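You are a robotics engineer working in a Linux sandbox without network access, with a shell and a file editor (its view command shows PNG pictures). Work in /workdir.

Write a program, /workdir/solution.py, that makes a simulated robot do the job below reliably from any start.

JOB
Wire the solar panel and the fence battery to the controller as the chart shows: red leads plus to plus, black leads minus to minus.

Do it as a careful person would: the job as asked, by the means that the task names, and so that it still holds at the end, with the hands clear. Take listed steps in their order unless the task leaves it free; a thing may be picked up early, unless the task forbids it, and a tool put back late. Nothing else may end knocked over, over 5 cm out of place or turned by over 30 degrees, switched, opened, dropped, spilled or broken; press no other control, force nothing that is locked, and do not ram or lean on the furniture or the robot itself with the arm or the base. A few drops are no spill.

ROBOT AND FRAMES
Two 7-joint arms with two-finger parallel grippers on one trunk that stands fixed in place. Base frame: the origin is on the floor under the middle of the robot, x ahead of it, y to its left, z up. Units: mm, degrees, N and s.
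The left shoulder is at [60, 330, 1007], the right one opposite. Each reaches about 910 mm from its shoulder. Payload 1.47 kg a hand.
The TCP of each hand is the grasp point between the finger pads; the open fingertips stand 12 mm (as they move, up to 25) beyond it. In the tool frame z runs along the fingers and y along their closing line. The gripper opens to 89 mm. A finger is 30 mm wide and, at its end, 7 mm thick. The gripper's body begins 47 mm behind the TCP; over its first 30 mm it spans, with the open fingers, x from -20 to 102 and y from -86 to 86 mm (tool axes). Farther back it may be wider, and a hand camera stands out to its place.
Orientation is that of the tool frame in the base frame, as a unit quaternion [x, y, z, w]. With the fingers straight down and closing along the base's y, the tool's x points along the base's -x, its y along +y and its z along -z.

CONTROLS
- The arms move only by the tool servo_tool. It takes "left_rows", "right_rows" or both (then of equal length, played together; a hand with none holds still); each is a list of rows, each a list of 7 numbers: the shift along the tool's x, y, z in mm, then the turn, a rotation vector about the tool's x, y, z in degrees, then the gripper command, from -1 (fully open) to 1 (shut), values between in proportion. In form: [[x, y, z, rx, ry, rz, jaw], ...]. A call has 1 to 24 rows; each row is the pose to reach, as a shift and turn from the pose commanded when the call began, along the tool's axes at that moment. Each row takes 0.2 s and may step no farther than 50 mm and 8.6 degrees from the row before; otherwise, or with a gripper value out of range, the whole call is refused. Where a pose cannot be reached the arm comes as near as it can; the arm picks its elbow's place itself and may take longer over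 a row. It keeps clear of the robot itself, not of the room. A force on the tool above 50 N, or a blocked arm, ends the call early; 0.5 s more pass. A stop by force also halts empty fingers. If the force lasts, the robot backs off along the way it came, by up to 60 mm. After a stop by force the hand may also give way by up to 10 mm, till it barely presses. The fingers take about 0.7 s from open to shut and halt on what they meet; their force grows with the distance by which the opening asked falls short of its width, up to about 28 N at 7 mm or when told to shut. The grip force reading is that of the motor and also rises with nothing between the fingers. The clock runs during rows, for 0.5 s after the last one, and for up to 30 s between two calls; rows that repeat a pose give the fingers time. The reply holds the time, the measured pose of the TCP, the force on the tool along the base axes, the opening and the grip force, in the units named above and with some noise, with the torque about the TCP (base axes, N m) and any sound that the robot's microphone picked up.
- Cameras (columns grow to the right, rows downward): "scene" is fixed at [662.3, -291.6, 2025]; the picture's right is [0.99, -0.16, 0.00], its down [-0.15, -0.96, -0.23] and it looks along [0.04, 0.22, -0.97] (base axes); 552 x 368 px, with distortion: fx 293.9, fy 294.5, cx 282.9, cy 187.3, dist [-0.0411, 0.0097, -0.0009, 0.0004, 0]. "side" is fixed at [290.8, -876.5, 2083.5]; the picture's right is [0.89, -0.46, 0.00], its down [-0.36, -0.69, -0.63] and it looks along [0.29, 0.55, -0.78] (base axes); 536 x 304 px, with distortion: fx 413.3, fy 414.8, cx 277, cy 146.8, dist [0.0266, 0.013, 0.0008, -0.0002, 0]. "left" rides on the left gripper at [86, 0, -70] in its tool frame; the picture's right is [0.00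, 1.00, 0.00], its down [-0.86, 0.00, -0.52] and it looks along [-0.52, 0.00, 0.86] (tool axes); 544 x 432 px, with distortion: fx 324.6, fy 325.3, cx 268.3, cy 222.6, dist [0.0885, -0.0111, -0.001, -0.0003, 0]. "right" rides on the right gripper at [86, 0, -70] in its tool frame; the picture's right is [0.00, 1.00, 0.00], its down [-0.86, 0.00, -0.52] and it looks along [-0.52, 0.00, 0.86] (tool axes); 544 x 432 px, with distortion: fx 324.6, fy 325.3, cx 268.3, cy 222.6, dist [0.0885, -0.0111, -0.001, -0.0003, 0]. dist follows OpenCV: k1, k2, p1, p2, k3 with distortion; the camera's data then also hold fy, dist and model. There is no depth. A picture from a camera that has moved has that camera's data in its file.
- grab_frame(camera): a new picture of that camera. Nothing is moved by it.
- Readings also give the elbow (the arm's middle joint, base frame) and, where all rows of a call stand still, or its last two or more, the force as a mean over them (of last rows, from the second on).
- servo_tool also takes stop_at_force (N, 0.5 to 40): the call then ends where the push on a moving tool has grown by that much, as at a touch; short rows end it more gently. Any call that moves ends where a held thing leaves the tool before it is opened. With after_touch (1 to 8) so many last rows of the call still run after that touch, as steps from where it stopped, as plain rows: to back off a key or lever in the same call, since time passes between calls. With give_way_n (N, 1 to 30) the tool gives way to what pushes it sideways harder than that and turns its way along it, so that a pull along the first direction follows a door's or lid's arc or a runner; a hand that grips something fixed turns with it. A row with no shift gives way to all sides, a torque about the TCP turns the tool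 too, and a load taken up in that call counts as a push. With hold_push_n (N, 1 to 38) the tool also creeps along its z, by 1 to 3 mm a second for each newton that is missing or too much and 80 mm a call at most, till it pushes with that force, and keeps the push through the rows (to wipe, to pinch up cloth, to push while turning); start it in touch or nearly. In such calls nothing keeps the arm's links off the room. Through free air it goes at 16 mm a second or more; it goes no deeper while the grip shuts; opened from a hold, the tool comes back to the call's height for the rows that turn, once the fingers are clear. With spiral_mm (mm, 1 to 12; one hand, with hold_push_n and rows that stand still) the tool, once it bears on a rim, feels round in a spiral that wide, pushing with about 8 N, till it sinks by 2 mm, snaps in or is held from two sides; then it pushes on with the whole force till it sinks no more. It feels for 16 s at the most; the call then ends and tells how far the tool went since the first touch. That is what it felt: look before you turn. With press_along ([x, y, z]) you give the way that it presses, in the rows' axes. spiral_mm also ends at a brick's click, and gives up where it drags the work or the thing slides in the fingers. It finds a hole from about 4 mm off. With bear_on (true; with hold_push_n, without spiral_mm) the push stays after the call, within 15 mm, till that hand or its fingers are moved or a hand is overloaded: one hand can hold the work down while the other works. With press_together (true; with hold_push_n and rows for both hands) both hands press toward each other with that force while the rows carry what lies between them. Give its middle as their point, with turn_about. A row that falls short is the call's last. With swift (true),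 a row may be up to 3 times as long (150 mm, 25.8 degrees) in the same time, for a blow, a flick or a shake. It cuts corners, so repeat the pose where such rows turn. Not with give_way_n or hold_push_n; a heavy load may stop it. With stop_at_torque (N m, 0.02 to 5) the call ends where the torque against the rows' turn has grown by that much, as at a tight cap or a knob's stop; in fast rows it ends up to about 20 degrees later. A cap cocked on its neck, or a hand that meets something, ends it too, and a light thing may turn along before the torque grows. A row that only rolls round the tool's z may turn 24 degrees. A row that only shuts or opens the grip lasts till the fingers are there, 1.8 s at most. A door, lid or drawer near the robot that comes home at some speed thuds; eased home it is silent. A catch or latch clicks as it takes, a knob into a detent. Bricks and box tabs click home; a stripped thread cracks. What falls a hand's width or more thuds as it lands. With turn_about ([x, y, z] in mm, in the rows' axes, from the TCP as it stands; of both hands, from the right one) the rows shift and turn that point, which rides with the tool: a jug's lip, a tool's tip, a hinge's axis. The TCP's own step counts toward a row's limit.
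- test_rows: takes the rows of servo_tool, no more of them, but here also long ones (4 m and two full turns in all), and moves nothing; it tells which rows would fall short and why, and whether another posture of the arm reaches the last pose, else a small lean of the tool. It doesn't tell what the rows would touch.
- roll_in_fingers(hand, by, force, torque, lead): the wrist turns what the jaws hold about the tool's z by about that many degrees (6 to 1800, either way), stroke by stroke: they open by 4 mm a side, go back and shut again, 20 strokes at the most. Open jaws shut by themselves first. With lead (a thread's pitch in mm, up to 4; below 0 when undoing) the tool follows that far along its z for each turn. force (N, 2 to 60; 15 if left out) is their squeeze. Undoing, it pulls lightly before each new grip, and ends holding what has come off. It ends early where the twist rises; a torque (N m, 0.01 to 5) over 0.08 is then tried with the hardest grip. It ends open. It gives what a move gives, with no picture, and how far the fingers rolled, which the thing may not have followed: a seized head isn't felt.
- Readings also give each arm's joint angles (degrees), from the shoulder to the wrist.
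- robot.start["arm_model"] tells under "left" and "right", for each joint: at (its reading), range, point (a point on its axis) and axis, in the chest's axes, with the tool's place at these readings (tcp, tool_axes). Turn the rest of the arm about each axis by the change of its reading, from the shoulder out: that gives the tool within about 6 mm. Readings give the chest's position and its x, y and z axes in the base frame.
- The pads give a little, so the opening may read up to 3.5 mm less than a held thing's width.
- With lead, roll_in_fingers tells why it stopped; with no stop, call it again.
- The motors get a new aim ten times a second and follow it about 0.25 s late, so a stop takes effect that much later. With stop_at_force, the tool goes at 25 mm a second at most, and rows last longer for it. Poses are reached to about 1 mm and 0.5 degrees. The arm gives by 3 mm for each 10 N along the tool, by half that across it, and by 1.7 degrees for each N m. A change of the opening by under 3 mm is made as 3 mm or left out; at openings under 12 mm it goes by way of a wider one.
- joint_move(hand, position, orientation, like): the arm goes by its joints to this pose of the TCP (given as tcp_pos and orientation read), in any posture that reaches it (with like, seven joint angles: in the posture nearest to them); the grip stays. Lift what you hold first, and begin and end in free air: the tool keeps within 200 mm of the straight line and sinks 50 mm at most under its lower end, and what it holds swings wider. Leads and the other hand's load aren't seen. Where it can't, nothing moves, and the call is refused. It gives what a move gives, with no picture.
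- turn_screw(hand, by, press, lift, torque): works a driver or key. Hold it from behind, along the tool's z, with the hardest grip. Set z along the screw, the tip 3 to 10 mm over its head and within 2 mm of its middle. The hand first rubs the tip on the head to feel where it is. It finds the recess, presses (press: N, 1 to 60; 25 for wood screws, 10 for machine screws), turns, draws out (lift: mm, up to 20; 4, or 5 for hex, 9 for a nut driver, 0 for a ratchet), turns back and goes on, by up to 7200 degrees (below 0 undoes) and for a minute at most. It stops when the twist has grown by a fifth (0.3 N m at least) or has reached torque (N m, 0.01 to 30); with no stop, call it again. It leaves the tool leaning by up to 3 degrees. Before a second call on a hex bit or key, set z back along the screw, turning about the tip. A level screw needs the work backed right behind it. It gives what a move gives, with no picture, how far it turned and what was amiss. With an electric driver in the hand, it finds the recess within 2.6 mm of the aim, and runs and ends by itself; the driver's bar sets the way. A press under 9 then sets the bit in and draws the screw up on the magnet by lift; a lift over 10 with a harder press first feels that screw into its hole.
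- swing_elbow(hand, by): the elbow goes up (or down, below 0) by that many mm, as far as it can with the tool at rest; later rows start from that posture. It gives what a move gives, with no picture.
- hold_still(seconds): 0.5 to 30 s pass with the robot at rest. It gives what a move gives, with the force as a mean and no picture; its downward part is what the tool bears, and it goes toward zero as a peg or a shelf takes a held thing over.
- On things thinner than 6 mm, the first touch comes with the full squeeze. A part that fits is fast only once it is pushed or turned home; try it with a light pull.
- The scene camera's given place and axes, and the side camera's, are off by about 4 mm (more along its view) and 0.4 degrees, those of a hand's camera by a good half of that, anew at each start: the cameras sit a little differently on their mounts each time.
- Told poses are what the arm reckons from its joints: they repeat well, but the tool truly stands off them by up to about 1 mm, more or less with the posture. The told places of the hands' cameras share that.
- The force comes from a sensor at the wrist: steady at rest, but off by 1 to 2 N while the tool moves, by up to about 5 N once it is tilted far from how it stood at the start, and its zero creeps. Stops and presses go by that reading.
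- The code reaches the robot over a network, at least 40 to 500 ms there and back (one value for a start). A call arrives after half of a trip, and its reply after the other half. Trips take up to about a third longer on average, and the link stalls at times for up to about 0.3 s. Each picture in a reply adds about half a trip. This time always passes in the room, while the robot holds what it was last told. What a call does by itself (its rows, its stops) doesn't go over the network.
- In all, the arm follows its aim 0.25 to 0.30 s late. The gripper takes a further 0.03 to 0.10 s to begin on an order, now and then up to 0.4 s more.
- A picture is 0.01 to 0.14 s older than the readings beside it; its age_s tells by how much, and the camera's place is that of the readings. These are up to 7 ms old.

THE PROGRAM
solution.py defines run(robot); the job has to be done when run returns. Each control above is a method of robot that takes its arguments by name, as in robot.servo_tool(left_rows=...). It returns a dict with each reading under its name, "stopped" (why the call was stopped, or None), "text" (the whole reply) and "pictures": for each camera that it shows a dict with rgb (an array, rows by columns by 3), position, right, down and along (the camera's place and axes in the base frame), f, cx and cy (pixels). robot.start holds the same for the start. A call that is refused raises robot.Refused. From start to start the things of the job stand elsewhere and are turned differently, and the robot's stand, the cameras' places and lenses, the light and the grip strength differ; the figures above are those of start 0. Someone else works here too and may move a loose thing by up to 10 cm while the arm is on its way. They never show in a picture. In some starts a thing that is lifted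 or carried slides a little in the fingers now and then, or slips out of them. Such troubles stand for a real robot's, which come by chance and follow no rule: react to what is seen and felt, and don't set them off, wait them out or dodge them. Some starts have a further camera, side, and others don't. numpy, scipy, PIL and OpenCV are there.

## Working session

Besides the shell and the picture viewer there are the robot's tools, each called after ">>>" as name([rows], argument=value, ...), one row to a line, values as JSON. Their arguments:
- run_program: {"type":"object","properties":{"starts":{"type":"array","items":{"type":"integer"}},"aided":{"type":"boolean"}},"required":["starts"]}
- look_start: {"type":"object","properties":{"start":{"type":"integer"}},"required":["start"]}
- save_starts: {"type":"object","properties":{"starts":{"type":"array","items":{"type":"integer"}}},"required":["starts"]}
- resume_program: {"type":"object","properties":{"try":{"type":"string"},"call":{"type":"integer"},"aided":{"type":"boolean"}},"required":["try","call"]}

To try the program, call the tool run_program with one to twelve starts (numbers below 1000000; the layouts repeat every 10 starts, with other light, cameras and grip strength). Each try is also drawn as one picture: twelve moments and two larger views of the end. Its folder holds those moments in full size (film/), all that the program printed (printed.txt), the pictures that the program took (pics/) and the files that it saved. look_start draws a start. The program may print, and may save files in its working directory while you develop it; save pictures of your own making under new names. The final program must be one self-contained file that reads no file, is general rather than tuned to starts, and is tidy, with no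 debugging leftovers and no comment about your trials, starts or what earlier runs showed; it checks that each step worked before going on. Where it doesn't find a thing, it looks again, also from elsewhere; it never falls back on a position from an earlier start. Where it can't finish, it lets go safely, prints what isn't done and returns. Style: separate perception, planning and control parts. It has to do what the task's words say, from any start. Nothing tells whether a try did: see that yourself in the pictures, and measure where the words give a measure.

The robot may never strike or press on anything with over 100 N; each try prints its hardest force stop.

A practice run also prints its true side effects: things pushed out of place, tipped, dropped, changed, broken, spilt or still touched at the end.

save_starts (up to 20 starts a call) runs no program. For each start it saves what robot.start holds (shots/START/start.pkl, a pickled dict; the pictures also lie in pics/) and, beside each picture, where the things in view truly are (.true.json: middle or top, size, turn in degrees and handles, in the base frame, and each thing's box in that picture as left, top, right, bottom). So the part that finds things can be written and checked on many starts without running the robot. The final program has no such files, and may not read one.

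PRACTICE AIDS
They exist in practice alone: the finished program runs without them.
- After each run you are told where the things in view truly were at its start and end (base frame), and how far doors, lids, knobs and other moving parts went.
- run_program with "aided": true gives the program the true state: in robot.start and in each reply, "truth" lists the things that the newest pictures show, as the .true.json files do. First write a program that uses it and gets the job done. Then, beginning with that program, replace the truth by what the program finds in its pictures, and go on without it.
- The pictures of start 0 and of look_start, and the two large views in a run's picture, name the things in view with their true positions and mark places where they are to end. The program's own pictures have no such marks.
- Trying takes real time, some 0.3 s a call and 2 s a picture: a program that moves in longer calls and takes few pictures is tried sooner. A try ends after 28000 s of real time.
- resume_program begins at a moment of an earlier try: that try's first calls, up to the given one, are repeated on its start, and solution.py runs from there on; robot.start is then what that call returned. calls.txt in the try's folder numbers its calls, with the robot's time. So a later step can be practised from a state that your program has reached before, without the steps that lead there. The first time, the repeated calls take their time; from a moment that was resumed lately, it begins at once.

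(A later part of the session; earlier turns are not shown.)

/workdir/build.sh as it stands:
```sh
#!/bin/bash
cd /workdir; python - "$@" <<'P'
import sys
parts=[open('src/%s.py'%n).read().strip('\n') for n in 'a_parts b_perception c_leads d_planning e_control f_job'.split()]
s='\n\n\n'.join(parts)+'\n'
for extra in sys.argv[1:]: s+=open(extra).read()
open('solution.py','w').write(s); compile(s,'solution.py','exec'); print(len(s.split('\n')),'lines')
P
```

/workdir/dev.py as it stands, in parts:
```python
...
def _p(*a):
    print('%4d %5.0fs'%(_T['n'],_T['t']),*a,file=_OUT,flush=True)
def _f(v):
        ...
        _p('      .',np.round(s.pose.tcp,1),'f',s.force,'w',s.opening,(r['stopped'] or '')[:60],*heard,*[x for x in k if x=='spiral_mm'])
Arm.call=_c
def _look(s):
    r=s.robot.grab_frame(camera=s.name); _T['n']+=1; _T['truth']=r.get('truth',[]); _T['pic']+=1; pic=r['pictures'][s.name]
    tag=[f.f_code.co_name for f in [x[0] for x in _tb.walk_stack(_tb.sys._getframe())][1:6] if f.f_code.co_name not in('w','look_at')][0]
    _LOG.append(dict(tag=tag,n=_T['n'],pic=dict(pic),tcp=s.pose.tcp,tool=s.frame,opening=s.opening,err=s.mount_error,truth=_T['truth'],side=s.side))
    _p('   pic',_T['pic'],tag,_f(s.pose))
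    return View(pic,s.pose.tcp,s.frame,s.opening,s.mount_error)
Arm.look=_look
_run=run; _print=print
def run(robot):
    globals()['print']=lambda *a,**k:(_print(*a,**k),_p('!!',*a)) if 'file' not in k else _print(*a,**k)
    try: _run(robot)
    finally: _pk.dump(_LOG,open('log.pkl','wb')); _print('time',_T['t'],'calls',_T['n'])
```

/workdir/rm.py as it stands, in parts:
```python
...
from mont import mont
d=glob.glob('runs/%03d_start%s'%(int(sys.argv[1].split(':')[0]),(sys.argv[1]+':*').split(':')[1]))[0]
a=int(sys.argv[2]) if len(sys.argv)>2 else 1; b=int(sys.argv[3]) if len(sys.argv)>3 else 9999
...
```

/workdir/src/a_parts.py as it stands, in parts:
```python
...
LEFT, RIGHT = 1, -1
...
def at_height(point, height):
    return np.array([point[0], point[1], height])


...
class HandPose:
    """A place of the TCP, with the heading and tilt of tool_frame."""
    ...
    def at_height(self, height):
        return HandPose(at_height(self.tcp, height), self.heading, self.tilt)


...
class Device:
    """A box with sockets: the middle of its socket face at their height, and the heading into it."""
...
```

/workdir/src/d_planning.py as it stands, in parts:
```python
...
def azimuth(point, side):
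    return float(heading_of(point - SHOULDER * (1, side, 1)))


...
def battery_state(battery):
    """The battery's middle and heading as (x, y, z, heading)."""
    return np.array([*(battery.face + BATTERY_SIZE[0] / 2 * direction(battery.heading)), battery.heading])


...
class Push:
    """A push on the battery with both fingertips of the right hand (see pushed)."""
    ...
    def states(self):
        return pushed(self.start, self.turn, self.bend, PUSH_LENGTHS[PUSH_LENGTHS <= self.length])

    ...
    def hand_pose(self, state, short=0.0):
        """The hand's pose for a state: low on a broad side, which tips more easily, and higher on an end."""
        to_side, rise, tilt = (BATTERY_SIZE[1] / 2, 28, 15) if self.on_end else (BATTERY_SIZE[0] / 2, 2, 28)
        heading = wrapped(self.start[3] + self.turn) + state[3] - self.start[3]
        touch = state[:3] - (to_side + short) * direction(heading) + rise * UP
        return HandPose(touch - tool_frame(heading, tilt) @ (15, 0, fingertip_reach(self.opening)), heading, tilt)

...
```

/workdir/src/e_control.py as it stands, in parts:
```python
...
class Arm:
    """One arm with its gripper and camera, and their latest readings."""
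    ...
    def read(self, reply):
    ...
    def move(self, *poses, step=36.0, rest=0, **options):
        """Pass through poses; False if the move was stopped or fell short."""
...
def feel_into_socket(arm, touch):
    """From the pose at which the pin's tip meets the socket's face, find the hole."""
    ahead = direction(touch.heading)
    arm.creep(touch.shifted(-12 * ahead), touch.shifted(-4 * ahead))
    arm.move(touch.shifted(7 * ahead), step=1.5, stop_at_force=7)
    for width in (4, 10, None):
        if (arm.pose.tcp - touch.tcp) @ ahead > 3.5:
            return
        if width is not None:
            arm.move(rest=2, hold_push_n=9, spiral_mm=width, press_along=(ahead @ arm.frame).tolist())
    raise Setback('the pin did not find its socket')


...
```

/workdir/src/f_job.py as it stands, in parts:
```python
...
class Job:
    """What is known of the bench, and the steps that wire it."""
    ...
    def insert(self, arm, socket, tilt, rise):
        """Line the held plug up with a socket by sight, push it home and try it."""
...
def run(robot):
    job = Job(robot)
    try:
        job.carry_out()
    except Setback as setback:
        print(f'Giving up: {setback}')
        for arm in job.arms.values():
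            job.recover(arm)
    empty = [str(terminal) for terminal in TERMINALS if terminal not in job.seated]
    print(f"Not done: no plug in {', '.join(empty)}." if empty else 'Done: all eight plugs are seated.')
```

View /workdir/runs/014_start9/film.png

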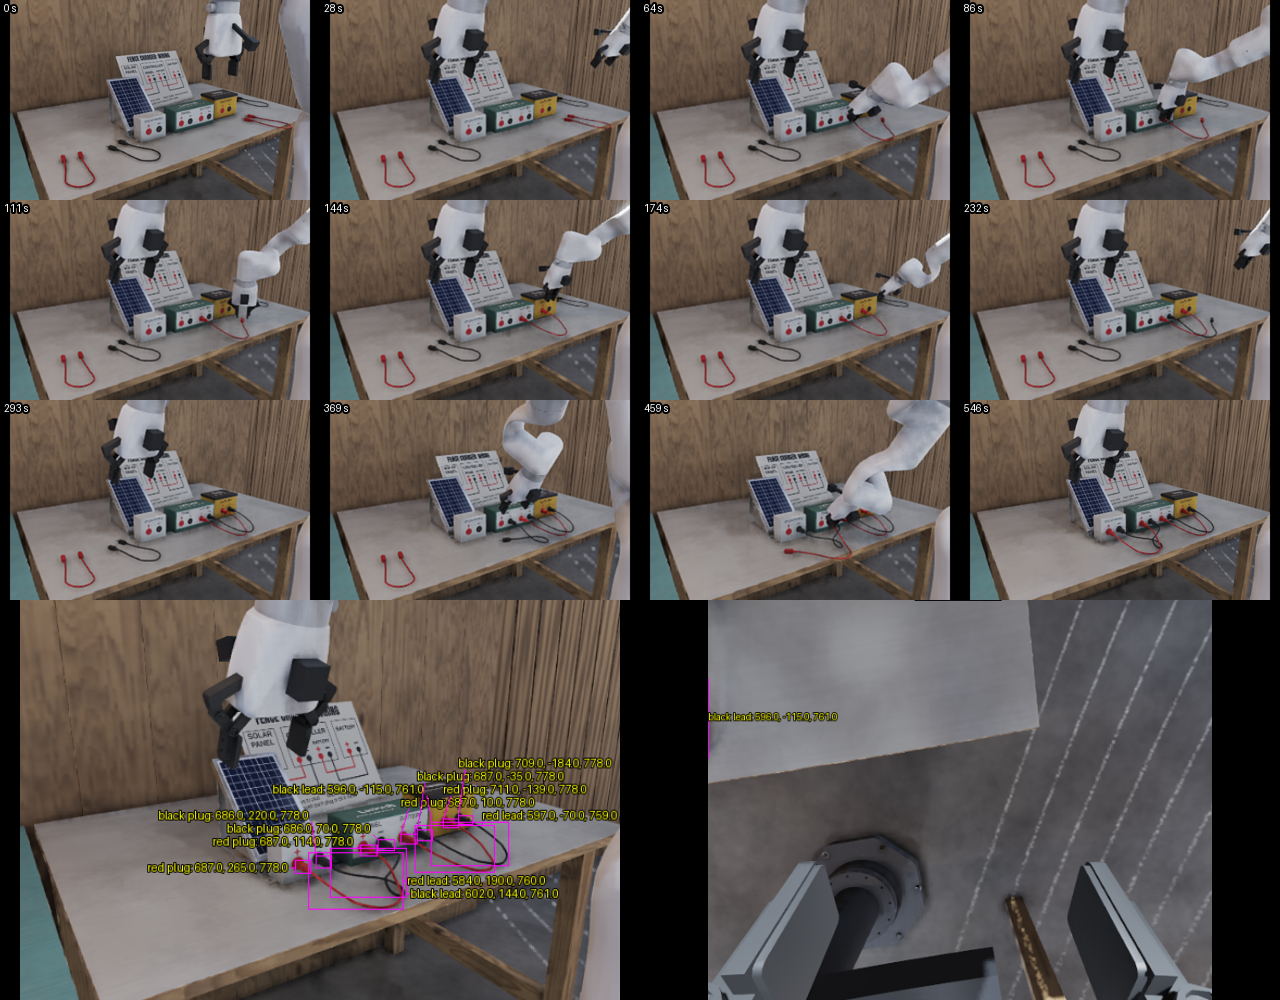

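```bash
cd /workdir; cat > tr.py <<'E'
import sys,glob,re
"""tr.py RUN[:START] [from to]: without a range, a short digest"""
d=sorted(glob.glob('runs/%03d_start%s'%(int(sys.argv[1].split(':')[0]),(sys.argv[1]+':*').split(':')[1])))
for r in d:
    L=open(r+'/trace.txt').read().split('\n')[:-1]
    if len(sys.argv)>2:
        for l in L:
            if int(sys.argv[2])<=int(l.split()[0])<=int(sys.argv[3]): print(re.sub(r' +',' ',l)[:int(sys.argv[4]) if len(sys.argv)>4 else 170])
        continue
    print('==',r[5:],L[-1].split()[1],'spirals',[l.split()[0] for l in L if 'spiral_mm' in l],'pics',sum(' pic ' in l for l in L))
    for l in L:
        if re.search(r'!!|> relay|Push\(|= False|= None|thud|left the tool|passed its',l) and 'Done: all' not in l: print('  ',re.sub(r' +',' ',l.split('|')[0])[:150])
E
python tr.py 14; python tr.py 14 130 260 110 | grep -v ' \. \[' | grep -E "take =|offset|find_socket|seated|leads ="
```

```text
== 014_start9 546s spirals [] pics 39
 132 284s plug_is_seated = True 
 132 284s plug_is_seated = True 
 134 286s plug_is_seated = True 
 134 286s plug_is_seated = True 
 139 297s find_leads = {black:L(P([732.5 363.9 748. ] 28 s0.92) P([708.5 411.5 748. ] 26 s0.91) s1.65), red:L(
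 146 314s take = -1.9 
 149 335s held_plug_offset = [3. 0.5 0. ] 
 149 335s find_socket = S([700.2 70.9 779. ] 0.5) 
 167 364s find_leads = {black:L(P([619.9 156.9 748. ] 75 s0.87) s1.50), red:L(P([717.5 517.9 748. ] -6 s1.13) 
 174 383s take = -1.5 
 176 390s held_plug_offset = [2. 0.5 0. ] 
 176 390s find_socket = S([700. 221.8 779. ] 0.0) 
 194 418s find_leads = {red:L(P([717.9 518.3 748. ] -6 s1.14) P([723.3 571.9 748. ] -6 s1.12) s2.06)} | r[725,
 201 434s take = -1.9 
 204 459s held_plug_offset = [0.5 0. 0. ] 
 204 459s find_socket = S([700. 115.5 779. ] 0.5) 
 222 489s find_leads = {red:L(P([617.5 315.1 748. ] 57 s1.14) s2.06)} | r[618, 314, 747]/56 r[687, 114, 778]/0
 229 508s take = -1.6 
 231 512s held_plug_offset = [1. 1. 0.] 
 231 512s find_socket = S([700.1 266.8 779. ] 0.0) 
 247 538s plug_is_seated = True 
 247 538s plug_is_seated = True 
 249 541s plug_is_seated = True 
 249 541s plug_is_seated = True 
 251 546s !! Done: all eight plugs are seated.
```

>>> run_program(starts=[0,1,2,5], aided=true)

```text
start 0: the program ran to its end; ended at 2686 s after 1173 calls; force stops 0; side effects: none; picture: runs/015_start0/film.png
truly, at the start (base frame, mm): red lead middle [551.0, 420.0, 743.0]; red plug middle [646.0, 479.0, 747.0], turned -73.0 degrees; red plug middle [662.0, 427.0, 747.0], turned -73.0 degrees; black lead middle [586.0, 305.0, 743.0]; black plug middle [670.0, 377.0, 747.0], turned -63.0 degrees; black plug middle [695.0, 329.0, 747.0], turned -63.0 degrees; red lead middle [568.0, -335.0, 743.0]; red plug middle [676.0, -307.0, 747.0], turned -89.0 degrees; red plug middle [677.0, -361.0, 747.0], turned -89.0 degrees; black lead middle [718.0, -381.0, 743.0]; black plug middle [784.0, -286.0, 747.0], turned -69.0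 degrees; black plug middle [803.0, -336.0, 747.0], turned -69.0 degrees; fence battery middle [653.0, -105.0, 793.0], turned -68.0 degrees
truly, at the end (base frame, mm): red lead middle [584.0, 190.0, 760.0]; red plug middle [686.0, 266.0, 778.0], turned -91.0 degrees; red plug middle [687.0, 115.0, 778.0], turned -90.0 degrees; black lead middle [603.0, 145.0, 761.0]; black plug middle [686.0, 70.0, 778.0], turned -91.0 degrees; black plug middle [687.0, 220.0, 778.0], turned -90.0 degrees; red lead middle [568.0, -335.0, 743.0]; red plug middle [676.0, -307.0, 747.0], turned -89.0 degrees; red plug middle [677.0, -361.0, 747.0], turned -89.0 degrees; black lead middle [718.0, -381.0, 743.0]; black plug middle [784.0, -286.0, 747.0], turned -69.0 degrees; black plug middle [803.0, -336.0, 747.0], turned -69.0 degrees; fence battery middle [686.0, -185.0, 793.0], turned -67.0 degrees
controller's battery minus socket: the arm fell short of its goal
Setback at the controller's battery minus socket: the arm fell short of its goal
Setback at the controller's battery minus socket: the arm fell short of its goal
Setback at the controller's battery minus socket: the arm fell short of its goal
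Setback at the controller's battery minus socket: the arm fell short of its goal
Setback at the controller's battery minus socket: the arm fell short of its goal
Setback at the controller's battery minus socket: the arm fell short of its goal
Setback at the controller's battery minus socket: the arm fell short of its goal
Setback at the controller's battery minus socket: the arm fell short of its goal
Setback at the controller's battery plus socket: the arm fell short of its goal
Setback at the controller's battery plus socket: the arm fell short of its goal
Setback at the controller's battery plus socket: the arm fell short of its goal
Setback at the controller's battery plus socket: the arm fell short of its goal
Setback at the controller's battery plus socket: the arm fell short of its goal
Setback at the controller's battery plus socket: the arm fell short of its goal
Setback at the controller's battery plus socket: the arm fell short of its goal
Setback at the controller's battery plus socket: the arm fell short of its goal
Setback at the controller's battery plus socket: the arm fell short of its goal
Setback at the controller's battery plus socket: the arm fell short of its goal
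Setback at the controller's battery minus socket: the arm fell short of its goal
Setback at the controller's battery minus socket: the arm fell short of its goal
Setback at the controller's battery minus socket: the arm fell short of its goal
Setback at the controller's battery minus socket: the arm fell short of its goal
Setback at the controller's battery minus socket: the arm fell short of its goal
Setback at the controller's battery minus socket: the arm fell short of its goal
Setback at the controller's battery minus socket: the arm fell short of its goal
Setback at the controller's battery minus socket: the arm fell short of its goal
Setback at the controller's battery minus socket: the arm fell short of its goal
Setback at the controller's battery minus socket: the arm fell short of its goal
Not done: no plug in the controller's battery plus socket, the battery's plus socket, the controller's battery minus socket, the battery's minus socket.
time 2686.2 calls 1173

start 1: the program ran to its end; ended at 521 s after 253 calls; force stops 0; side effects: none; picture: runs/015_start1/film.png
truly, at the start (base frame, mm): red lead middle [770.0, 485.0, 743.0]; red plug middle [881.0, 474.0, 747.0], turned -110.0 degrees; red plug middle [863.0, 423.0, 747.0], turned -110.0 degrees; black lead middle [542.0, 328.0, 743.0]; black plug middle [641.0, 377.0, 747.0], turned -78.0 degrees; black plug middle [652.0, 324.0, 747.0], turned -78.0 degrees; red lead middle [615.0, -298.0, 743.0]; red plug middle [726.0, -301.0, 747.0], turned -106.0 degrees; red plug middle [712.0, -353.0, 747.0], turned -106.0 degrees; black lead middle [665.0, -406.0, 743.0]; black plug middle [775.0, -414.0, 747.0], turned -108.0 degrees; black plug middle [759.0, -465.0, 747.0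], turned -108.0 degrees; fence battery middle [749.0, -187.0, 793.0], turned -101.0 degrees
truly, at the end (base frame, mm): red lead middle [584.0, 191.0, 761.0]; red plug middle [687.0, 266.0, 778.0], turned -90.0 degrees; red plug middle [686.0, 114.0, 778.0], turned -90.0 degrees; black lead middle [585.0, 146.0, 759.0]; black plug middle [687.0, 221.0, 778.0], turned -90.0 degrees; black plug middle [686.0, 70.0, 778.0], turned -91.0 degrees; red lead middle [607.0, -70.0, 762.0]; red plug middle [694.0, -154.0, 778.0], turned -101.0 degrees; red plug middle [686.0, 10.0, 778.0], turned -90.0 degrees; black lead middle [584.0, -110.0, 760.0]; black plug middle [686.0, -35.0, 778.0], turned -90.0 degrees; black plug middle [685.0, -198.0, 778.0], turned -100.0 degrees
Done: all eight plugs are seated.
time 521.0 calls 253

start 2: the program ran to its end; ended at 3364 s after 1475 calls; force stops 0; side effects: sk black0 lead a on the floor; sk black0 lead b on the floor; picture: runs/015_start2/film.png
truly, at the start (base frame, mm): red lead middle [598.0, 600.0, 743.0]; red plug middle [708.0, 582.0, 747.0], turned -113.0 degrees; red plug middle [687.0, 532.0, 747.0], turned -113.0 degrees; black lead middle [576.0, 284.0, 743.0]; black plug middle [648.0, 369.0, 747.0], turned -54.0 degrees; black plug middle [679.0, 325.0, 747.0], turned -54.0 degrees; red lead middle [788.0, -142.0, 743.0]; red plug middle [890.0, -188.0, 747.0], turned -128.0 degrees; red plug middle [855.0, -229.0, 747.0], turned -128.0 degrees; black lead middle [694.0, -511.0, 743.0]; black plug middle [764.0, -425.0, 747.0], turned -53.0 degrees; black plug middle [797.0, -468.0, 747.0], turned -53.0 degrees; fence battery middle [624.0, -88.0, 793.0], turned -70.0 degrees
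truly, at the end (base frame, mm): red lead middle [584.0, 191.0, 760.0]; red plug middle [687.0, 265.0, 778.0], turned -90.0 degrees; red plug middle [686.0, 115.0, 778.0], turned -90.0 degrees; black lead middle [554.0, 161.0, 4.0]; black plug middle [614.0, 62.0, 7.0], turned -170.0 degrees; black plug middle [515.0, 47.0, 7.0], turned 177.0 degrees; red lead middle [709.0, -78.0, 778.0]; red plug middle [799.0, -144.0, 751.0], turned 147.0 degrees; red plug middle [767.0, -149.0, 747.0], turned 137.0 degrees; black lead middle [694.0, -511.0, 743.0]; black plug middle [764.0, -425.0, 747.0], turned -53.0 degrees; black plug middle [797.0, -468.0, 747.0], turned -53.0 degrees

Setback at the controller's battery plus socket: the arm fell short of its goal
Setback at the controller's battery plus socket: the arm fell short of its goal
Setback at the controller's battery plus socket: the arm fell short of its goal
Setback at the controller's battery plus socket: the arm fell short of its goal
Setback at the controller's battery plus socket: the arm fell short of its goal
Setback at the controller's battery plus socket: the arm fell short of its goal
Setback at the controller's battery plus socket: the arm fell short of its goal
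Setback at the controller's battery plus socket: the arm fell short of its goal
Setback at the controller's battery minus socket: the arm fell short of its goal
Setback at the controller's battery minus socket: the arm fell short of its goal
Setback at the controller's battery minus socket: the arm fell short of its goal
Setback at the controller's battery minus socket: the arm fell short of its goal
Setback at the controller's battery minus socket: the arm fell short of its goal
Setback at the controller's battery minus socket: the red cord cannot be reached
Setback at the controller's battery minus socket: the arm fell short of its goal
Setback at the controller's battery minus socket: the arm fell short of its goal
Setback at the controller's battery minus socket: the arm fell short of its goal
Setback at the controller's battery minus socket: the arm fell short of its goal
Setback at the controller's panel minus socket: the black cord cannot be reached
Setback at the controller's panel minus socket: the black cord cannot be reached
Setback at the controller's panel minus socket: the black cord cannot be reached
Setback at the controller's panel minus socket: the black cord cannot be reached
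Setback at the controller's panel minus socket: the black cord cannot be reached
Setback at the controller's panel minus socket: the black cord cannot be reached
Setback at the controller's panel minus socket: the black cord cannot be reached
Setback at the controller's panel minus socket: the black cord cannot be reached
Setback at the controller's panel minus socket: the black cord cannot be reached
Setback at the controller's panel minus socket: the black cord cannot be reached
Not done: no plug in the controller's battery plus socket, the battery's plus socket, the controller's battery minus socket, the battery's minus socket, the controller's panel minus socket, the panel's minus socket.
time 3364.3 calls 1475

start 5: the program ran to its end; ended at 629 s after 274 calls; force stops 0; side effects: none; picture: runs/015_start5/film.png
truly, at the start (base frame, mm): red lead middle [758.0, 412.0, 743.0]; red plug middle [842.0, 485.0, 747.0], turned -63.0 degrees; red plug middle [867.0, 437.0, 747.0], turned -63.0 degrees; black lead middle [578.0, 452.0, 743.0]; black plug middle [689.0, 451.0, 747.0], turned -104.0 degrees; black plug middle [675.0, 399.0, 747.0], turned -104.0 degrees; red lead middle [559.0, -270.0, 743.0]; red plug middle [669.0, -285.0, 747.0], turned -111.0 degrees; red plug middle [649.0, -335.0, 747.0], turned -111.0 degrees; black lead middle [662.0, -422.0, 743.0]; black plug middle [772.0, -434.0, 747.0], turned -110.0 degrees; black plug middle [753.0, -485.0, 747.0], turned -110.0 degrees
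truly, at the end (base frame, mm): red lead middle [591.0, 198.0, 772.0]; red plug middle [686.0, 115.0, 778.0], turned -90.0 degrees; red plug middle [687.0, 265.0, 778.0], turned -96.0 degrees; black lead middle [585.0, 144.0, 759.0]; black plug middle [687.0, 220.0, 778.0], turned -89.0 degrees; black plug middle [687.0, 70.0, 778.0], turned -90.0 degrees; red lead middle [590.0, -59.0, 761.0]; red plug middle [659.0, -142.0, 778.0], turned -93.0 degrees; red plug middle [687.0, 10.0, 778.0], turned -89.0 degrees; black lead middle [570.0, -102.0, 761.0]; black plug middle [687.0, -35.0, 778.0], turned -89.0 degrees; black plug middle [658.0, -187.0, 778.0], turned -92.0 degrees
Setback at the controller's panel plus socket: the red plug is not where it was seen
Done: all eight plugs are seated.
time 629.2 calls 274
```

```bash
cd /workdir; python tr.py 15:0 15 62 130; echo; python tr.py 15:2 15 75 130
```

```text
 17 31s pic 7 find_battery H([ 501. -166. 926.] 22 58)
 17 31s tracked_device = battery([ 609.9 -121.5 778.4] 22.1) | r[646, 479, 747]/17 r[662, 427, 747]/17 b[670, 377, 747]/27 b[695, 
 17 31s battery_pushes = [Push(-90 0.00 100), Push(0 -0.45 40)] 
 19 34s pic 8 find_leads H([ 550. -353. 1016.] -0 33)
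 19 34s find_leads = {red:L(P([ 676.7 -360. 747.4] 0 s1.18) P([ 675.5 -305.8 747.4] 0 s1.16) s2.09), black:L(P([ 801.1 -335.4 747.
 22 48s . [652. -93.6 825.6] f [-4.8 15.2 0.1] w 50.0 
 26 56s pic 9 find_battery H([ 500. -166. 927.] 22 58)
 26 56s tracked_device = None | r[646, 479, 747]/17 r[662, 427, 747]/17 b[670, 377, 747]/27 b[695, 329, 747]/27 r[676, -307, 747]/
 26 56s find_devices = {controller:controller([700.9 41.7 778.4] -0.5), battery:battery([ 642. -198.5 778.4] 22.5)} 
 26 56s battery_pushes = [Push(-90 -0.15 10), Push(0 -0.45 40)] 
 28 60s pic 10 find_leads H([ 553. -353. 1016.] 0 33)
 28 60s find_leads = {red:L(P([ 674.7 -306.2 747.4] 0 s1.15) P([ 676.5 -359.8 747.4] 0 s1.13) s2.07), black:L(P([ 800.7 -335. 747.
 29 65s !! Setback at the controller's battery plus socket: the arm fell short of its goal
 29 65s > recover
 32 73s pic 11 find_battery H([ 534. -244. 927.] 22 58)
 32 73s tracked_device = battery([ 642. -198.5 778.4] 22.5) | r[646, 479, 747]/17 r[662, 427, 747]/17 b[670, 377, 747]/27 b[695, 3
 32 73s battery_pushes = [Push(-90 -0.15 10), Push(0 -0.45 40)] 
 34 76s pic 12 find_leads H([ 552. -352. 1014.] 0 33)
 34 76s find_leads = {red:L(P([ 676.7 -360.4 747.4] 0 s1.17) P([ 675.5 -306.4 747.4] 2 s1.13) s2.07), black:L(P([ 801.9 -335.4 747
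 37 87s . [654.1 -93.2 824.9] f [-3.8 8.1 0. ] w 50.0 
 41 94s pic 13 find_battery H([ 533. -244. 927.] 22 58)
 41 94s tracked_device = battery([ 642. -198.5 778.4] 22.3) | r[646, 479, 747]/17 r[662, 427, 747]/17 b[670, 377, 747]/27 b[695, 3
 41 94s battery_pushes = [Push(-90 -0.15 10), Push(0 -0.45 40)] 
 43 97s pic 14 find_leads H([ 552. -353. 1015.] -0 33)
 43 97s find_leads = {red:L(P([ 676.9 -360.2 747.4] 0 s1.16) P([ 674.9 -306.2 747.4] 0 s1.14) s2.05), black:L(P([ 801.3 -335.4 747
 44 102s !! Setback at the controller's battery plus socket: the arm fell short of its goal
 44 102s > recover
 47 109s pic 15 find_battery H([ 533. -243. 926.] 22 58)
 47 109s tracked_device = battery([ 642.5 -198.2 778.4] 22.5) | r[646, 479, 747]/17 r[662, 427, 747]/17 b[670, 377, 747]/27 b[695,
 47 109s battery_pushes = [Push(-90 0.00 20), Push(0 -0.45 30)] 
 49 112s pic 16 find_leads H([ 552. -353. 1015.] -0 33)
 49 112s find_leads = {red:L(P([ 676.7 -360. 747.4] 0 s1.18) P([ 675.3 -306.6 747.4] 0 s1.13) s2.08), black:L(P([ 801.5 -335.4 747
 52 122s . [652.9 -94.1 826.3] f [-8.6 16. 2.4] w 50.3 
 56 129s pic 17 find_battery H([ 533. -243. 926.] 23 58)
 56 129s tracked_device = battery([ 642. -199. 778.4] 22.9) | r[646, 479, 747]/17 r[662, 427, 747]/17 b[670, 377, 747]/27 b[695, 3
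 56 129s battery_pushes = [Push(-90 -0.15 10), Push(0 -0.45 40)] 
 58 132s pic 18 find_leads H([ 552. -353. 1014.] -0 33)
 58 132s find_leads = {red:L(P([ 676.5 -360.2 747.4] 0 s1.17) P([ 675.5 -306.2 747.4] 0 s1.08) s2.05), black:L(P([ 800.7 -335.4 74
 59 138s !! Setback at the controller's battery plus socket: the arm fell short of its goal
 59 138s > recover
 62 145s pic 19 find_battery H([ 533. -246. 928.] 23 57)
 62 145s tracked_device = battery([ 642. -199. 778.4] 22.6) | r[646, 479, 747]/17 r[662, 427, 747]/17 b[670, 377, 747]/27 b[695, 3
 62 145s battery_pushes = [Push(-90 -0.15 10), Push(0 -0.45 40)] 

 17 26s pic 7 find_battery H([ 472. -146. 927.] 20 58)
 17 26s tracked_device = battery([ 581.1 -104.7 778.8] 20.1) | r[708, 582, 747]/-23 r[687, 532, 747]/-23 b[648, 369, 747]/36 b[679
 17 26s battery_pushes = [Push(-90 -0.15 90), Push(0 -0.15 80)] 
 19 29s pic 8 find_leads H([ 552. -350. 1015.] -0 33)
 21 33s pic 9 find_leads H([ 694. -350. 1015.] -0 33)
 21 33s find_leads = {red:L(P([ 854.6 -229.7 747.8] -38 s1.21) P([ 889. -189.3 747.8] -38 s1.21) s2.05), black:L(P([ 785.4 -462.7 
 21 33s > relay red {red:L(P([ 854.6 -229.7 747.8] -38 s1.21) P([ 889. -189.3 747.8] -38 s1.21) s2.05), black:L(P([ 785.4 -462.7 7
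 21 33s cord_grasp = [G(H([ 790. -187. 771.] -25 20) 26), 7] 
 21 33s laying_place = [ 668.3 -353.5 740.8] 
 21 33s > take G(H([ 790. -187. 771.] -25 20) 26) 740.8
 24 46s . [ 790.1 -186.3 769.1] f [-1.1 0. 2. ] w 25.7 stopped in row 13 (right hand): the force on the tool change
 25 46s . [ 790.1 -186.7 769.7] f [-0.8 0.4 1.2] w 25.7 
 26 48s . [ 790. -186.8 769.6] f [-0.8 0.4 1.1] w 3.2 
 26 48s take = -1.3 
 27 59s !! Setback at the controller's battery plus socket: the arm fell short of its goal
 27 59s > recover
 29 72s . [ 756.4 -172.3 788.2] f [-1. -0.2 2.1] w 3.2 stopped in row 18 (right hand): the force on the tool change
 30 73s . [ 756.1 -171.8 788.1] f [-0.9 0.7 1. ] w 25.9 
 35 81s pic 10 find_battery H([ 469. -145. 927.] 20 58)
 35 81s tracked_device = battery([ 581.1 -104.7 778.8] 20.1) | r[708, 582, 747]/-23 r[687, 532, 747]/-23 b[648, 369, 747]/36 b[679
 35 81s battery_pushes = [Push(-90 -0.15 90), Push(0 -0.15 80)] 
 37 84s pic 11 find_leads H([ 553. -351. 1015.] -0 33)
 39 89s pic 12 find_leads H([ 693. -350. 1015.] -0 33)
 39 89s find_leads = {red:L(P([ 848.8 -190.9 747.8] -33 s1.08) P([ 826.6 -202.7 747.8] -18 s0.97) s1.77), black:L(P([ 788.6 -460.3
 39 89s > relay red {red:L(P([ 848.8 -190.9 747.8] -33 s1.08) P([ 826.6 -202.7 747.8] -18 s0.97) s1.77), black:L(P([ 788.6 -460.3 
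 39 89s cord_grasp = [G(H([ 760. -186. 768.] -26 5) 26), 38] 
 39 89s laying_place = [ 668.3 -353.6 740.8] 
 39 89s > take G(H([ 760. -186. 768.] -26 5) 26) 740.8
 40 94s !! Setback at the controller's battery plus socket: the arm fell short of its goal
 40 94s > recover
 43 99s pic 13 find_battery H([ 471. -145. 928.] 20 58)
 43 99s tracked_device = battery([ 581.1 -105. 778.8] 19.9) | r[708, 582, 747]/-23 r[687, 532, 747]/-23 b[648, 369, 747]/36 b[679,
 43 99s battery_pushes = [Push(-90 -0.30 80), Push(0 0.00 90)] 
 45 102s pic 14 find_leads H([ 553. -350. 1016.] -0 33)
 47 107s pic 15 find_leads H([ 694. -350. 1014.] -0 33)
 47 107s find_leads = {red:L(P([ 849. -190.1 747.8] -33 s1.12) P([ 827. -202.5 747.8] -18 s0.97) s1.80), black:L(P([ 788.2 -461.1 
 47 107s > relay red {red:L(P([ 849. -190.1 747.8] -33 s1.12) P([ 827. -202.5 747.8] -18 s0.97) s1.80), black:L(P([ 788.2 -461.1 7
 47 107s cord_grasp = [G(H([ 798. -153. 771.] -15 20) 26), 5] 
 47 107s laying_place = [ 668.5 -338.8 740.8] 
 47 107s > take G(H([ 798. -153. 771.] -15 20) 26) 740.8
 50 120s . [ 798.8 -152.2 768.7] f [-0.9 0.9 1.5] w 26.5 stopped in row 13 (right hand): the force on the tool change
 51 121s . [ 798.9 -153.3 769.8] f [-1. 0.8 1.1] w 26.5 
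 52 122s . [ 799. -153.2 769.9] f [-0.6 0.2 1.2] w 3.2 
 52 122s take = -1.0 
 53 132s !! Setback at the controller's battery plus socket: the arm fell short of its goal
 53 132s > recover
 55 145s . [ 762.6 -143.1 788. ] f [-0.8 0.5 0.9] w 3.2 stopped in row 17 (right hand): the force on the tool change
 56 146s . [ 762.6 -142.9 788. ] f [-0.7 0.6 1. ] w 26.5 
 61 154s pic 16 find_battery H([ 471. -145. 928.] 20 58)
 61 154s tracked_device = battery([ 581.2 -104.8 778.8] 20.1) | r[708, 582, 747]/-23 r[687, 532, 747]/-23 b[648, 369, 747]/36 b[67
 61 154s battery_pushes = [Push(-90 0.00 110), Push(0 -0.30 60)] 
 63 157s pic 17 find_leads H([ 554. -350. 1015.] -0 33)
 65 161s pic 18 find_leads H([ 693. -350. 1015.] 0 33)
 67 166s pic 19 find_leads H([ 543. -160. 1014.] -0 33)
 69 171s pic 20 find_leads H([ 524. -480. 1015.] -0 33)
 71 176s pic 21 find_leads H([ 783. -259. 1014.] 0 33)
 73 180s pic 22 find_leads H([ 533. -0. 1014.] 0 33)
 73 180s find_leads = {black:L(P([ 787. -461.9 747.8] 38 s0.97) P([ 754.2 -419.1 747.8] 42 s0.95) s1.81), red:L(P([ 799.6 -143.1 7
 73 180s > relay red {black:L(P([ 787. -461.9 747.8] 38 s0.97) P([ 754.2 -419.1 747.8] 42 s0.95) s1.81), red:L(P([ 799.6 -143.1 74
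 73 180s cord_grasp = [G(H([625. 40. 771.] -58 35) 26), 31] 
 73 180s laying_place = [ 668.4 -368.6 740.8] 
 73 180s > take G(H([625. 40. 771.] -58 35) 26) 740.8
 74 188s !! Setback at the controller's battery plus socket: the arm fell short of its goal
 74 188s > recover
```

```bash
cd /workdir; python - <<'E'
s=open('dev.py').read()
s=s.replace("Arm.call=_c\n","""Arm.call=_c
_mv=Arm.move
def _m(s,*poses,**k):
    ok=_mv(s,*poses,**k)
    if not ok and not s.reply['stopped']: _p('   SHORT at',_f(s.pose),'q',np.round(s.reply[s.name+'_joint angles']),'goal',_f(list(poses)),[l for l in s.reply['text'].split('\\n') if not l.startswith(('left_','right_','time','chest'))])
    return ok
Arm.move=_m
_rec=Job.recover; _T['set']=0
def _r(s,arm):
    _rec(s,arm); _T['set']+=1
    if _T['set']>=5: raise SystemError('too many setbacks')
Job.recover=_r
""")
s=s.replace("    try: _run(robot)\n","    try: _run(robot)\n    except SystemError as e: _print(e)\n")
open('dev.py','w').write(s)
E
cat > x1.py <<'E'

def run(robot):
    a=Arm(robot,RIGHT); print(_f(a.pose),a.reply['right_joint angles'])
    b=Device('battery',np.array([642.,-198.5,778.4]),22.5); p=Push(battery_state(b),-90,-.15,20); st=p.hand_pose(p.states[0],12)
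    a.asked_opening=50
    for g in (st.at_height(1016),st.at_height(890),st,p.hand_pose(p.states[-1],-3)):
        ok=a.move(g,**({'stop_at_force':36} if g.tcp[2]<850 else {})); print(ok,_f(g),_f(a.pose),a.force,a.reply['right_joint angles'],[l for l in a.reply['text'].split('\n') if not l.startswith(('left_','right_','time','chest'))])
E
./build.sh dev.py x1.py; python tr.py 15:2 1 9999 200 | grep -n -A22 "connect the controller's panel minus socket 0" | head -50
```

```text
1470 lines
327: 326 817s > connect the controller's panel minus socket 0
328- 328 818s pic 133 find_leads H([ 553. 430. 1015.] -0 33)
329- 328 818s find_leads = {black:L(P([678.4 324.7 747.8] 36 s0.91) P([647.2 366.9 747.8] 32 s0.89) s1.62), red:L(P([707.6 581.9 747.8] -22 s1.10) P([686.4 532.3 747.8] -24 s1.08) s1.90)} | r[708, 582, 74
330- 330 823s pic 134 hover H([646. 300. 887.] 36 33)
331- 330 823s hover [P([646.8 369.3 747.8] 37 s0.88), P([679.8 322.7 747.8] 36 s0.81)] | r[708, 582, 747]/-23 r[687, 532, 747]/-23 b[648, 369, 747]/36 b[679, 325, 747]/36 r[799, -144, 751]/-123~72 r[767, 
332- 330 823s > take G(H([661. 313. 771.] 36 42) 24) 740.8
333- 333 833s . [661.1 313.2 768.7] f [-0.5 -0.1 0.7] w 23.5 stopped in row 13 (left hand): the force on the tool changed
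334- 334 834s . [661. 313.1 769.6] f [-0.3 -0.3 0.3] w 23.5 
335- 335 835s . [661.4 312.6 770.2] f [-0.2 -0.4 0. ] w 14.0 
336- 335 835s take = -0.7 
337- 337 855s > insert S([700.4 69.9 778.8] 0.0) 42 -0.7
338- 338 855s pic 135 insert H([624. 69. 814.] 0 42)
339- 338 855s held_plug_offset = [-9.5 0. 0. ] 
340- 338 855s find_socket = S([701. 69.7 778.8] 0.0) 
341- 341 860s . [660.4 69.5 800.9] f [ 0.1 -0.4 -1.5] w 14.0 stopped in row 6 (left hand): the force on the tool changed 
342- 342 877s . [661.7 68.6 802. ] f [-13.6 11.4 3.2] w 14.0 spiral_mm
343- 343 894s . [661.7 70.3 802. ] f [-6. 7.2 -0.4] w 14.0 spiral_mm
344- 343 894s !! Setback at the controller's panel minus socket: the pin did not find its socket
345- 343 894s > recover
346- 345 898s . [626.8 64.8 781. ] f [-0.2 0.4 -0.3] w 14.0 stopped in row 4 (left hand): the force on the tool changed 
347- 346 899s . [626.9 63.8 780.7] f [-0.2 0. 0.3] w 25.9 
348- 349 904s > connect the controller's panel minus socket 1
349- 351 906s pic 136 find_leads H([ 554. 430. 1015.] 0 33)
--
780: 886 2088s > connect the controller's panel minus socket 0
781- 888 2090s pic 337 find_leads H([ 552. 431. 1014.] 0 33)
782- 890 2093s pic 338 find_leads H([ 693. 429. 1014.] 0 33)
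783- 892 2096s pic 339 find_leads H([ 543. 240. 1015.] 0 33)
784- 894 2100s pic 340 find_leads H([ 523. 561. 1015.] -0 33)
785- 896 2104s pic 341 find_leads H([ 783. 338. 1017.] -0 33)
786- 898 2107s pic 342 find_leads H([ 534. 79. 1016.] -0 33)
787- 898 2107s find_leads = {black:L(P([367.6 111.5 747.8] 148 s0.87) s0.72)} | r[687, 265, 778]/0~89 r[686, 115, 778]/0 b[614, 62, 7]/-80 b[515, 47, 7]/-93 r[799, -144, 751]/-123~72 r[767, -149, 747]/-13
788- 898 2107s > relay black {black:L(P([367.6 111.5 747.8] 148 s0.87) s0.72)} 0
789- 898 2107s cord_grasp = [None, None] 
790- 898 2107s !! Setback at the controller's panel minus socket: the black cord cannot be reached
791- 898 2107s > recover
792- 899 2114s > connect the controller's panel minus socket 1
793- 901 2115s pic 343 find_leads H([ 553. 430. 1015.] 0 33)
794- 903 2118s pic 344 find_leads H([ 693. 430. 1015.] 0 33)
795- 905 2121s pic 345 find_leads H([ 542. 240. 1016.] 0 33)
796- 907 2125s pic 346 find_leads H([ 525. 560. 1014.] -0 33)
797- 909 2130s pic 347 find_leads H([ 783. 340. 1015.] -0 33)
798- 911 2133s pic 348 find_leads H([ 533. 79. 1015.] -0 33)
799- 911 2133s find_leads = {black:L(P([ 507.6 -160.5 747.8] -86 s0.74) P([366. 130.3 747.8] -172 s0.61) s1.17)} | r[687, 265, 778]/0~89 r[686, 115, 778]/0 b[614, 62, 7]/-80 b[515, 47, 7]/-93 r[799, -144,
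800- 911 2133s > relay black {black:L(P([ 507.6 -160.5 747.8] -86 s0.74) P([366. 130.3 747.8] -172 s0.61) s1.17)} 1
801- 911 2133s cord_grasp = [None, None] 
802- 911 2133s !! Setback at the controller's panel minus socket: the black cord cannot be reached
--
1147:1340 3106s > connect the controller's panel minus socket 0
1148-1342 3108s pic 538 find_leads H([ 553. 430. 1014.] 0 33)
```

>>> resume_program(try="runs/015_start0", call=27, aided=true)

```text
start 0: the program ran to its end; ended at 66 s after 4 calls; force stops 0; side effects: none; picture: runs/016_start0/film.png
truly, at the start (base frame, mm): red lead middle [551.0, 420.0, 743.0]; red plug middle [646.0, 479.0, 747.0], turned -73.0 degrees; red plug middle [662.0, 427.0, 747.0], turned -73.0 degrees; black lead middle [586.0, 305.0, 743.0]; black plug middle [670.0, 377.0, 747.0], turned -63.0 degrees; black plug middle [695.0, 329.0, 747.0], turned -63.0 degrees; red lead middle [568.0, -335.0, 743.0]; red plug middle [676.0, -307.0, 747.0], turned -89.0 degrees; red plug middle [677.0, -361.0, 747.0], turned -89.0 degrees; black lead middle [718.0, -381.0, 743.0]; black plug middle [784.0, -286.0, 747.0], turned -69.0 degrees; black plug middle [803.0, -336.0, 747.0], turned -69.0 degrees; fence battery middle [653.0, -105.0, 793.0], turned -68.0 degrees
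truly, at the end (base frame, mm): red lead middle [551.0, 420.0, 743.0]; red plug middle [646.0, 479.0, 747.0], turned -73.0 degrees; red plug middle [662.0, 427.0, 747.0], turned -73.0 degrees; black lead middle [586.0, 305.0, 743.0]; black plug middle [670.0, 377.0, 747.0], turned -63.0 degrees; black plug middle [695.0, 329.0, 747.0], turned -63.0 degrees; red lead middle [568.0, -335.0, 743.0]; red plug middle [676.0, -307.0, 747.0], turned -89.0 degrees; red plug middle [677.0, -361.0, 747.0], turned -89.0 degrees; black lead middle [718.0, -381.0, 743.0]; black plug middle [784.0, -286.0, 747.0], turned -69.0 degrees; black plug middle [803.0, -336.0, 747.0], turned -69.0 degrees; fence battery middle [685.0, -182.0, 793.0], turned -67.0 degrees
H([ 553. -352. 1016.] 0 33) [2.2, 4.1, -6.8, 103.8, -175.5, -39.3, 172.8]
False H([ 646.  -80. 1016.] -68 15) H([ 591. -240. 1014.] -28 26) [ 0.1 -0.4  0.1] [52.5, 79.0, -119.3, 80.8, -95.0, -94.7, 175.4] ['right hand out of reach, approached as far as the arm can: row 5 (row 5: joint 6, 7 at its end (1 is at the shoulder); short by 26.0 mm and 6.0 degrees)', "right joints allow a turn about the tool's z of: [0.0, -360.0]"]
False H([646. -80. 890.] -68 15) H([ 591. -240. 1014.] -28 26) [ 0.1 -0.3  0.3] [52.7, 79.0, -119.3, 81.0, -94.9, -94.6, 175.4] ['right hand out of reach, approached as far as the arm can: row 1 (row 1: joint 6, 7 at its end (1 is at the shoulder); short by 34.0 mm and 7.0 degrees)', "right joints allow a turn about the tool's z of: [0.0, -360.0]"]
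False H([646. -80. 825.] -68 15) H([ 590. -240. 1013.] -28 26) [ 0.2 -0.1  0.1] [52.9, 79.2, -119.3, 81.6, -95.0, -94.6, 175.2] ['right hand out of reach, approached as far as the arm can: row 1 (row 1: joint 6, 7 at its end (1 is at the shoulder); short by 31.0 mm and 5.0 degrees)', "right joints allow a turn about the tool's z of: [0.0, -360.0]"]
False H([ 663. -111.  825.] -70 15) H([ 590. -240. 1011.] -28 26) [ 0.  -0.2  0.1] [53.1, 79.4, -119.1, 81.9, -94.9, -94.4, 175.0] ['right hand out of reach, approached as far as the arm can: row 1 (row 1: joint 6, 7 at its end (1 is at the shoulder); short by 33.0 mm and 6.0 degrees)', "right joints allow a turn about the tool's z of: [0.0, -360.0]"]
```

```bash
cd /workdir; cat > kin.py <<'E'
import pickle
for f in 'a_parts b_perception c_leads d_planning'.split(): exec(open('src/%s.py'%f).read())
from scipy.optimize import least_squares
S=pickle.load(open('shots/0/start.pkl','rb')); M=S['arm_model']
def fk(q,name):
    m=M[name]; J=m['joints'] if 'joints' in m else m
    p=np.array(m['tcp'],float); R=np.array(m['tool_axes'],float).T
    for j,a in reversed(list(zip(J,q))):
        r=Rotation.from_rotvec(np.array(j['axis'])/np.linalg.norm(j['axis'])*(a-j['at']),degrees=True).as_matrix(); p=r@(p-j['point'])+j['point']; R=r@R
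    return p+S['chest position'],R
def ik(pose,side,q3=0):
    name='left' if side==1 else 'right'; az=azimuth(pose.tcp,side)
    def full(x): return np.insert(x,2,q3)
    def res(x):
        p,R=fk(full(x),name); return np.r_[p-pose.tcp,200*Rotation.from_matrix(R.T@pose.frame).as_rotvec()]
    r=least_squares(res,[-side*az,10,110,0,40,side*(pose.heading-az)]); return full(r.x).round().astype(int),round(float(np.linalg.norm(r.fun)))
if __name__=='__main__':
    print([j['range'] for j in M['right']['joints']])
    for t,h,tl in [((553,-352,1016),0,33),((500,-166,926),22,58),((500,-166,926),22,48),((606,-157,928),0,58),((606,-157,928),0,48),((510,-230,930),10,50),((530,-50,930),20,50),((625,12,814),0,42),((625,-35,814),0,42),((650,-140,814),0,42),((620,-200,814),0,42),((620,-200,814),-20,42),((620,-200,814),15,42),((660,-200,800),0,20),((640,-330,815),35,42),((640,-330,815),35,20),((640,10,815),35,42),((640,10,815),35,20),((860,-400,771),18,42),((612,-210,771),-54,20),((650,-90,825),-68,15),((560,-10,900),0,48),((560,-160,900),0,48),((600,-330,771),0,42),((600,-330,771),0,30)]:
        print(t,h,tl,*ik(HandPose(np.array(t,float),h,tl),-1))
E
python kin.py
```

```text
Traceback (most recent call last):
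  File "/workdir/kin.py", line 18, in <module>
    print([j['range'] for j in M['right']['joints']])
                               ~~~~~~~~~~^^^^^^^^^^
KeyError: 'joints'
```

```bash
cd /workdir; python -c "
import pickle; M=pickle.load(open('shots/0/start.pkl','rb'))['arm_model']; print(M['right'])"
```

```text
{'at': [-26.23, 8.9, -15.12, 82.9, 2.33, 88.52, 138.77], 'range': [[-175.0, 175.0], [-116.0, 118.0], [-175.0, 175.0], [-3.0, 181.0], [-175.0, 175.0], [-95.0, 178.0], [-175.0, 175.0]], 'point': [[60.0, -330.0, 0.0], [60.0, -330.0, 0.0], [100.7, -350.0, 289.5], [139.5, -384.5, 281.6], [400.6, -609.1, 350.1], [400.6, -609.1, 350.1], [457.8, -659.2, 253.0]], 'axis': [[0.0, 0.0, 1.0], [0.4419, 0.897, 0.0], [0.1388, -0.0684, 0.988], [0.6578, 0.7521, -0.0404], [0.7518, -0.6589, -0.0262], [0.6591, 0.752, 0.0002], [-0.0002, 0.0005, -1.0]], 'slides': [False, False, False, False, False, False, False], 'tcp': [457.7, -659.1, 103.2], 'tool_axes': [[-1.0, 0.0002, 0.0002], [0.0002, 1.0, 0.0005], [-0.0002, 0.0005, -1.0]]}
```

```bash
cd /workdir; python - <<'E'
s=open('kin.py').read()
s=s.replace("J=m['joints'] if 'joints' in m else m","J=[dict(at=a,point=p,axis=x) for a,p,x in zip(m['at'],m['point'],m['axis'])]").replace("    print([j['range'] for j in M['right']['joints']])\n","")
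open('kin.py','w').write(s)
E
python kin.py
```

```text
(553, -352, 1016) 0 33 [ -3 -17   0 140   4  24  -6] 0
(500, -166, 926) 22 58 [ 18   0   0 164  -5 -42   2] 0
(500, -166, 926) 22 48 [ 17  -8   0 161 -11 -21   7] 0
(606, -157, 928) 0 58 [ 34  18   0 135  51 -38 -25] 0
(606, -157, 928) 0 48 [ 15   7   0 127 -96  11 106] 0
(510, -230, 930) 10 50 [ 18  -9   0 163  15 -24  -9] 0
(530, -50, 930) 20 50 [ 45   8   0 140  52 -24 -33] 0
(625, 12, 814) 0 42 [ 33  35   0 104 -80  22 105] 0
(625, -35, 814) 0 42 [ 28  31   0 109 -88  18 109] 0
(650, -140, 814) 0 42 [ 33  36   0 112  77 -22 -51] 0
(620, -200, 814) 0 42 [ 25  28   0 132  43 -24 -21] 0
(620, -200, 814) -20 42 [ 16  23   0 122 -92  23 120] 0
(620, -200, 814) 15 42 [ 11  26   0 136  -6 -24   3] 0
(660, -200, 800) 0 20 [ 12  30   0 113 -14  18  25] 0
(640, -330, 815) 35 42 [  -3   24    0  120   88   24 -119] 0
(640, -330, 815) 35 20 [ -2  24   0 117  28  25 -61] 0
(640, 10, 815) 35 42 [ 24  38   0 112 -34 -13  25] 0
(640, 10, 815) 35 20 [30 37  0 98  4 25 -8] 0
(860, -400, 771) 18 42 [ -6  64   0  64  52  20 -69] 0
(612, -210, 771) -54 20 [ 17  31   0 111 -34  36  98] 0
(650, -90, 825) -68 15 [ 27  42   0  81 -17  60 104] 0
(560, -10, 900) 0 48 [ 37  14   0 122 -85  26 111] 0
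(560, -160, 900) 0 48 [  17    4    0  134 -109   13  121] 0
(600, -330, 771) 0 42 [  0  31   0 141   0 -34   0] 0
(600, -330, 771) 0 30 [  0  25   0 137   0 -12   0] 0
```

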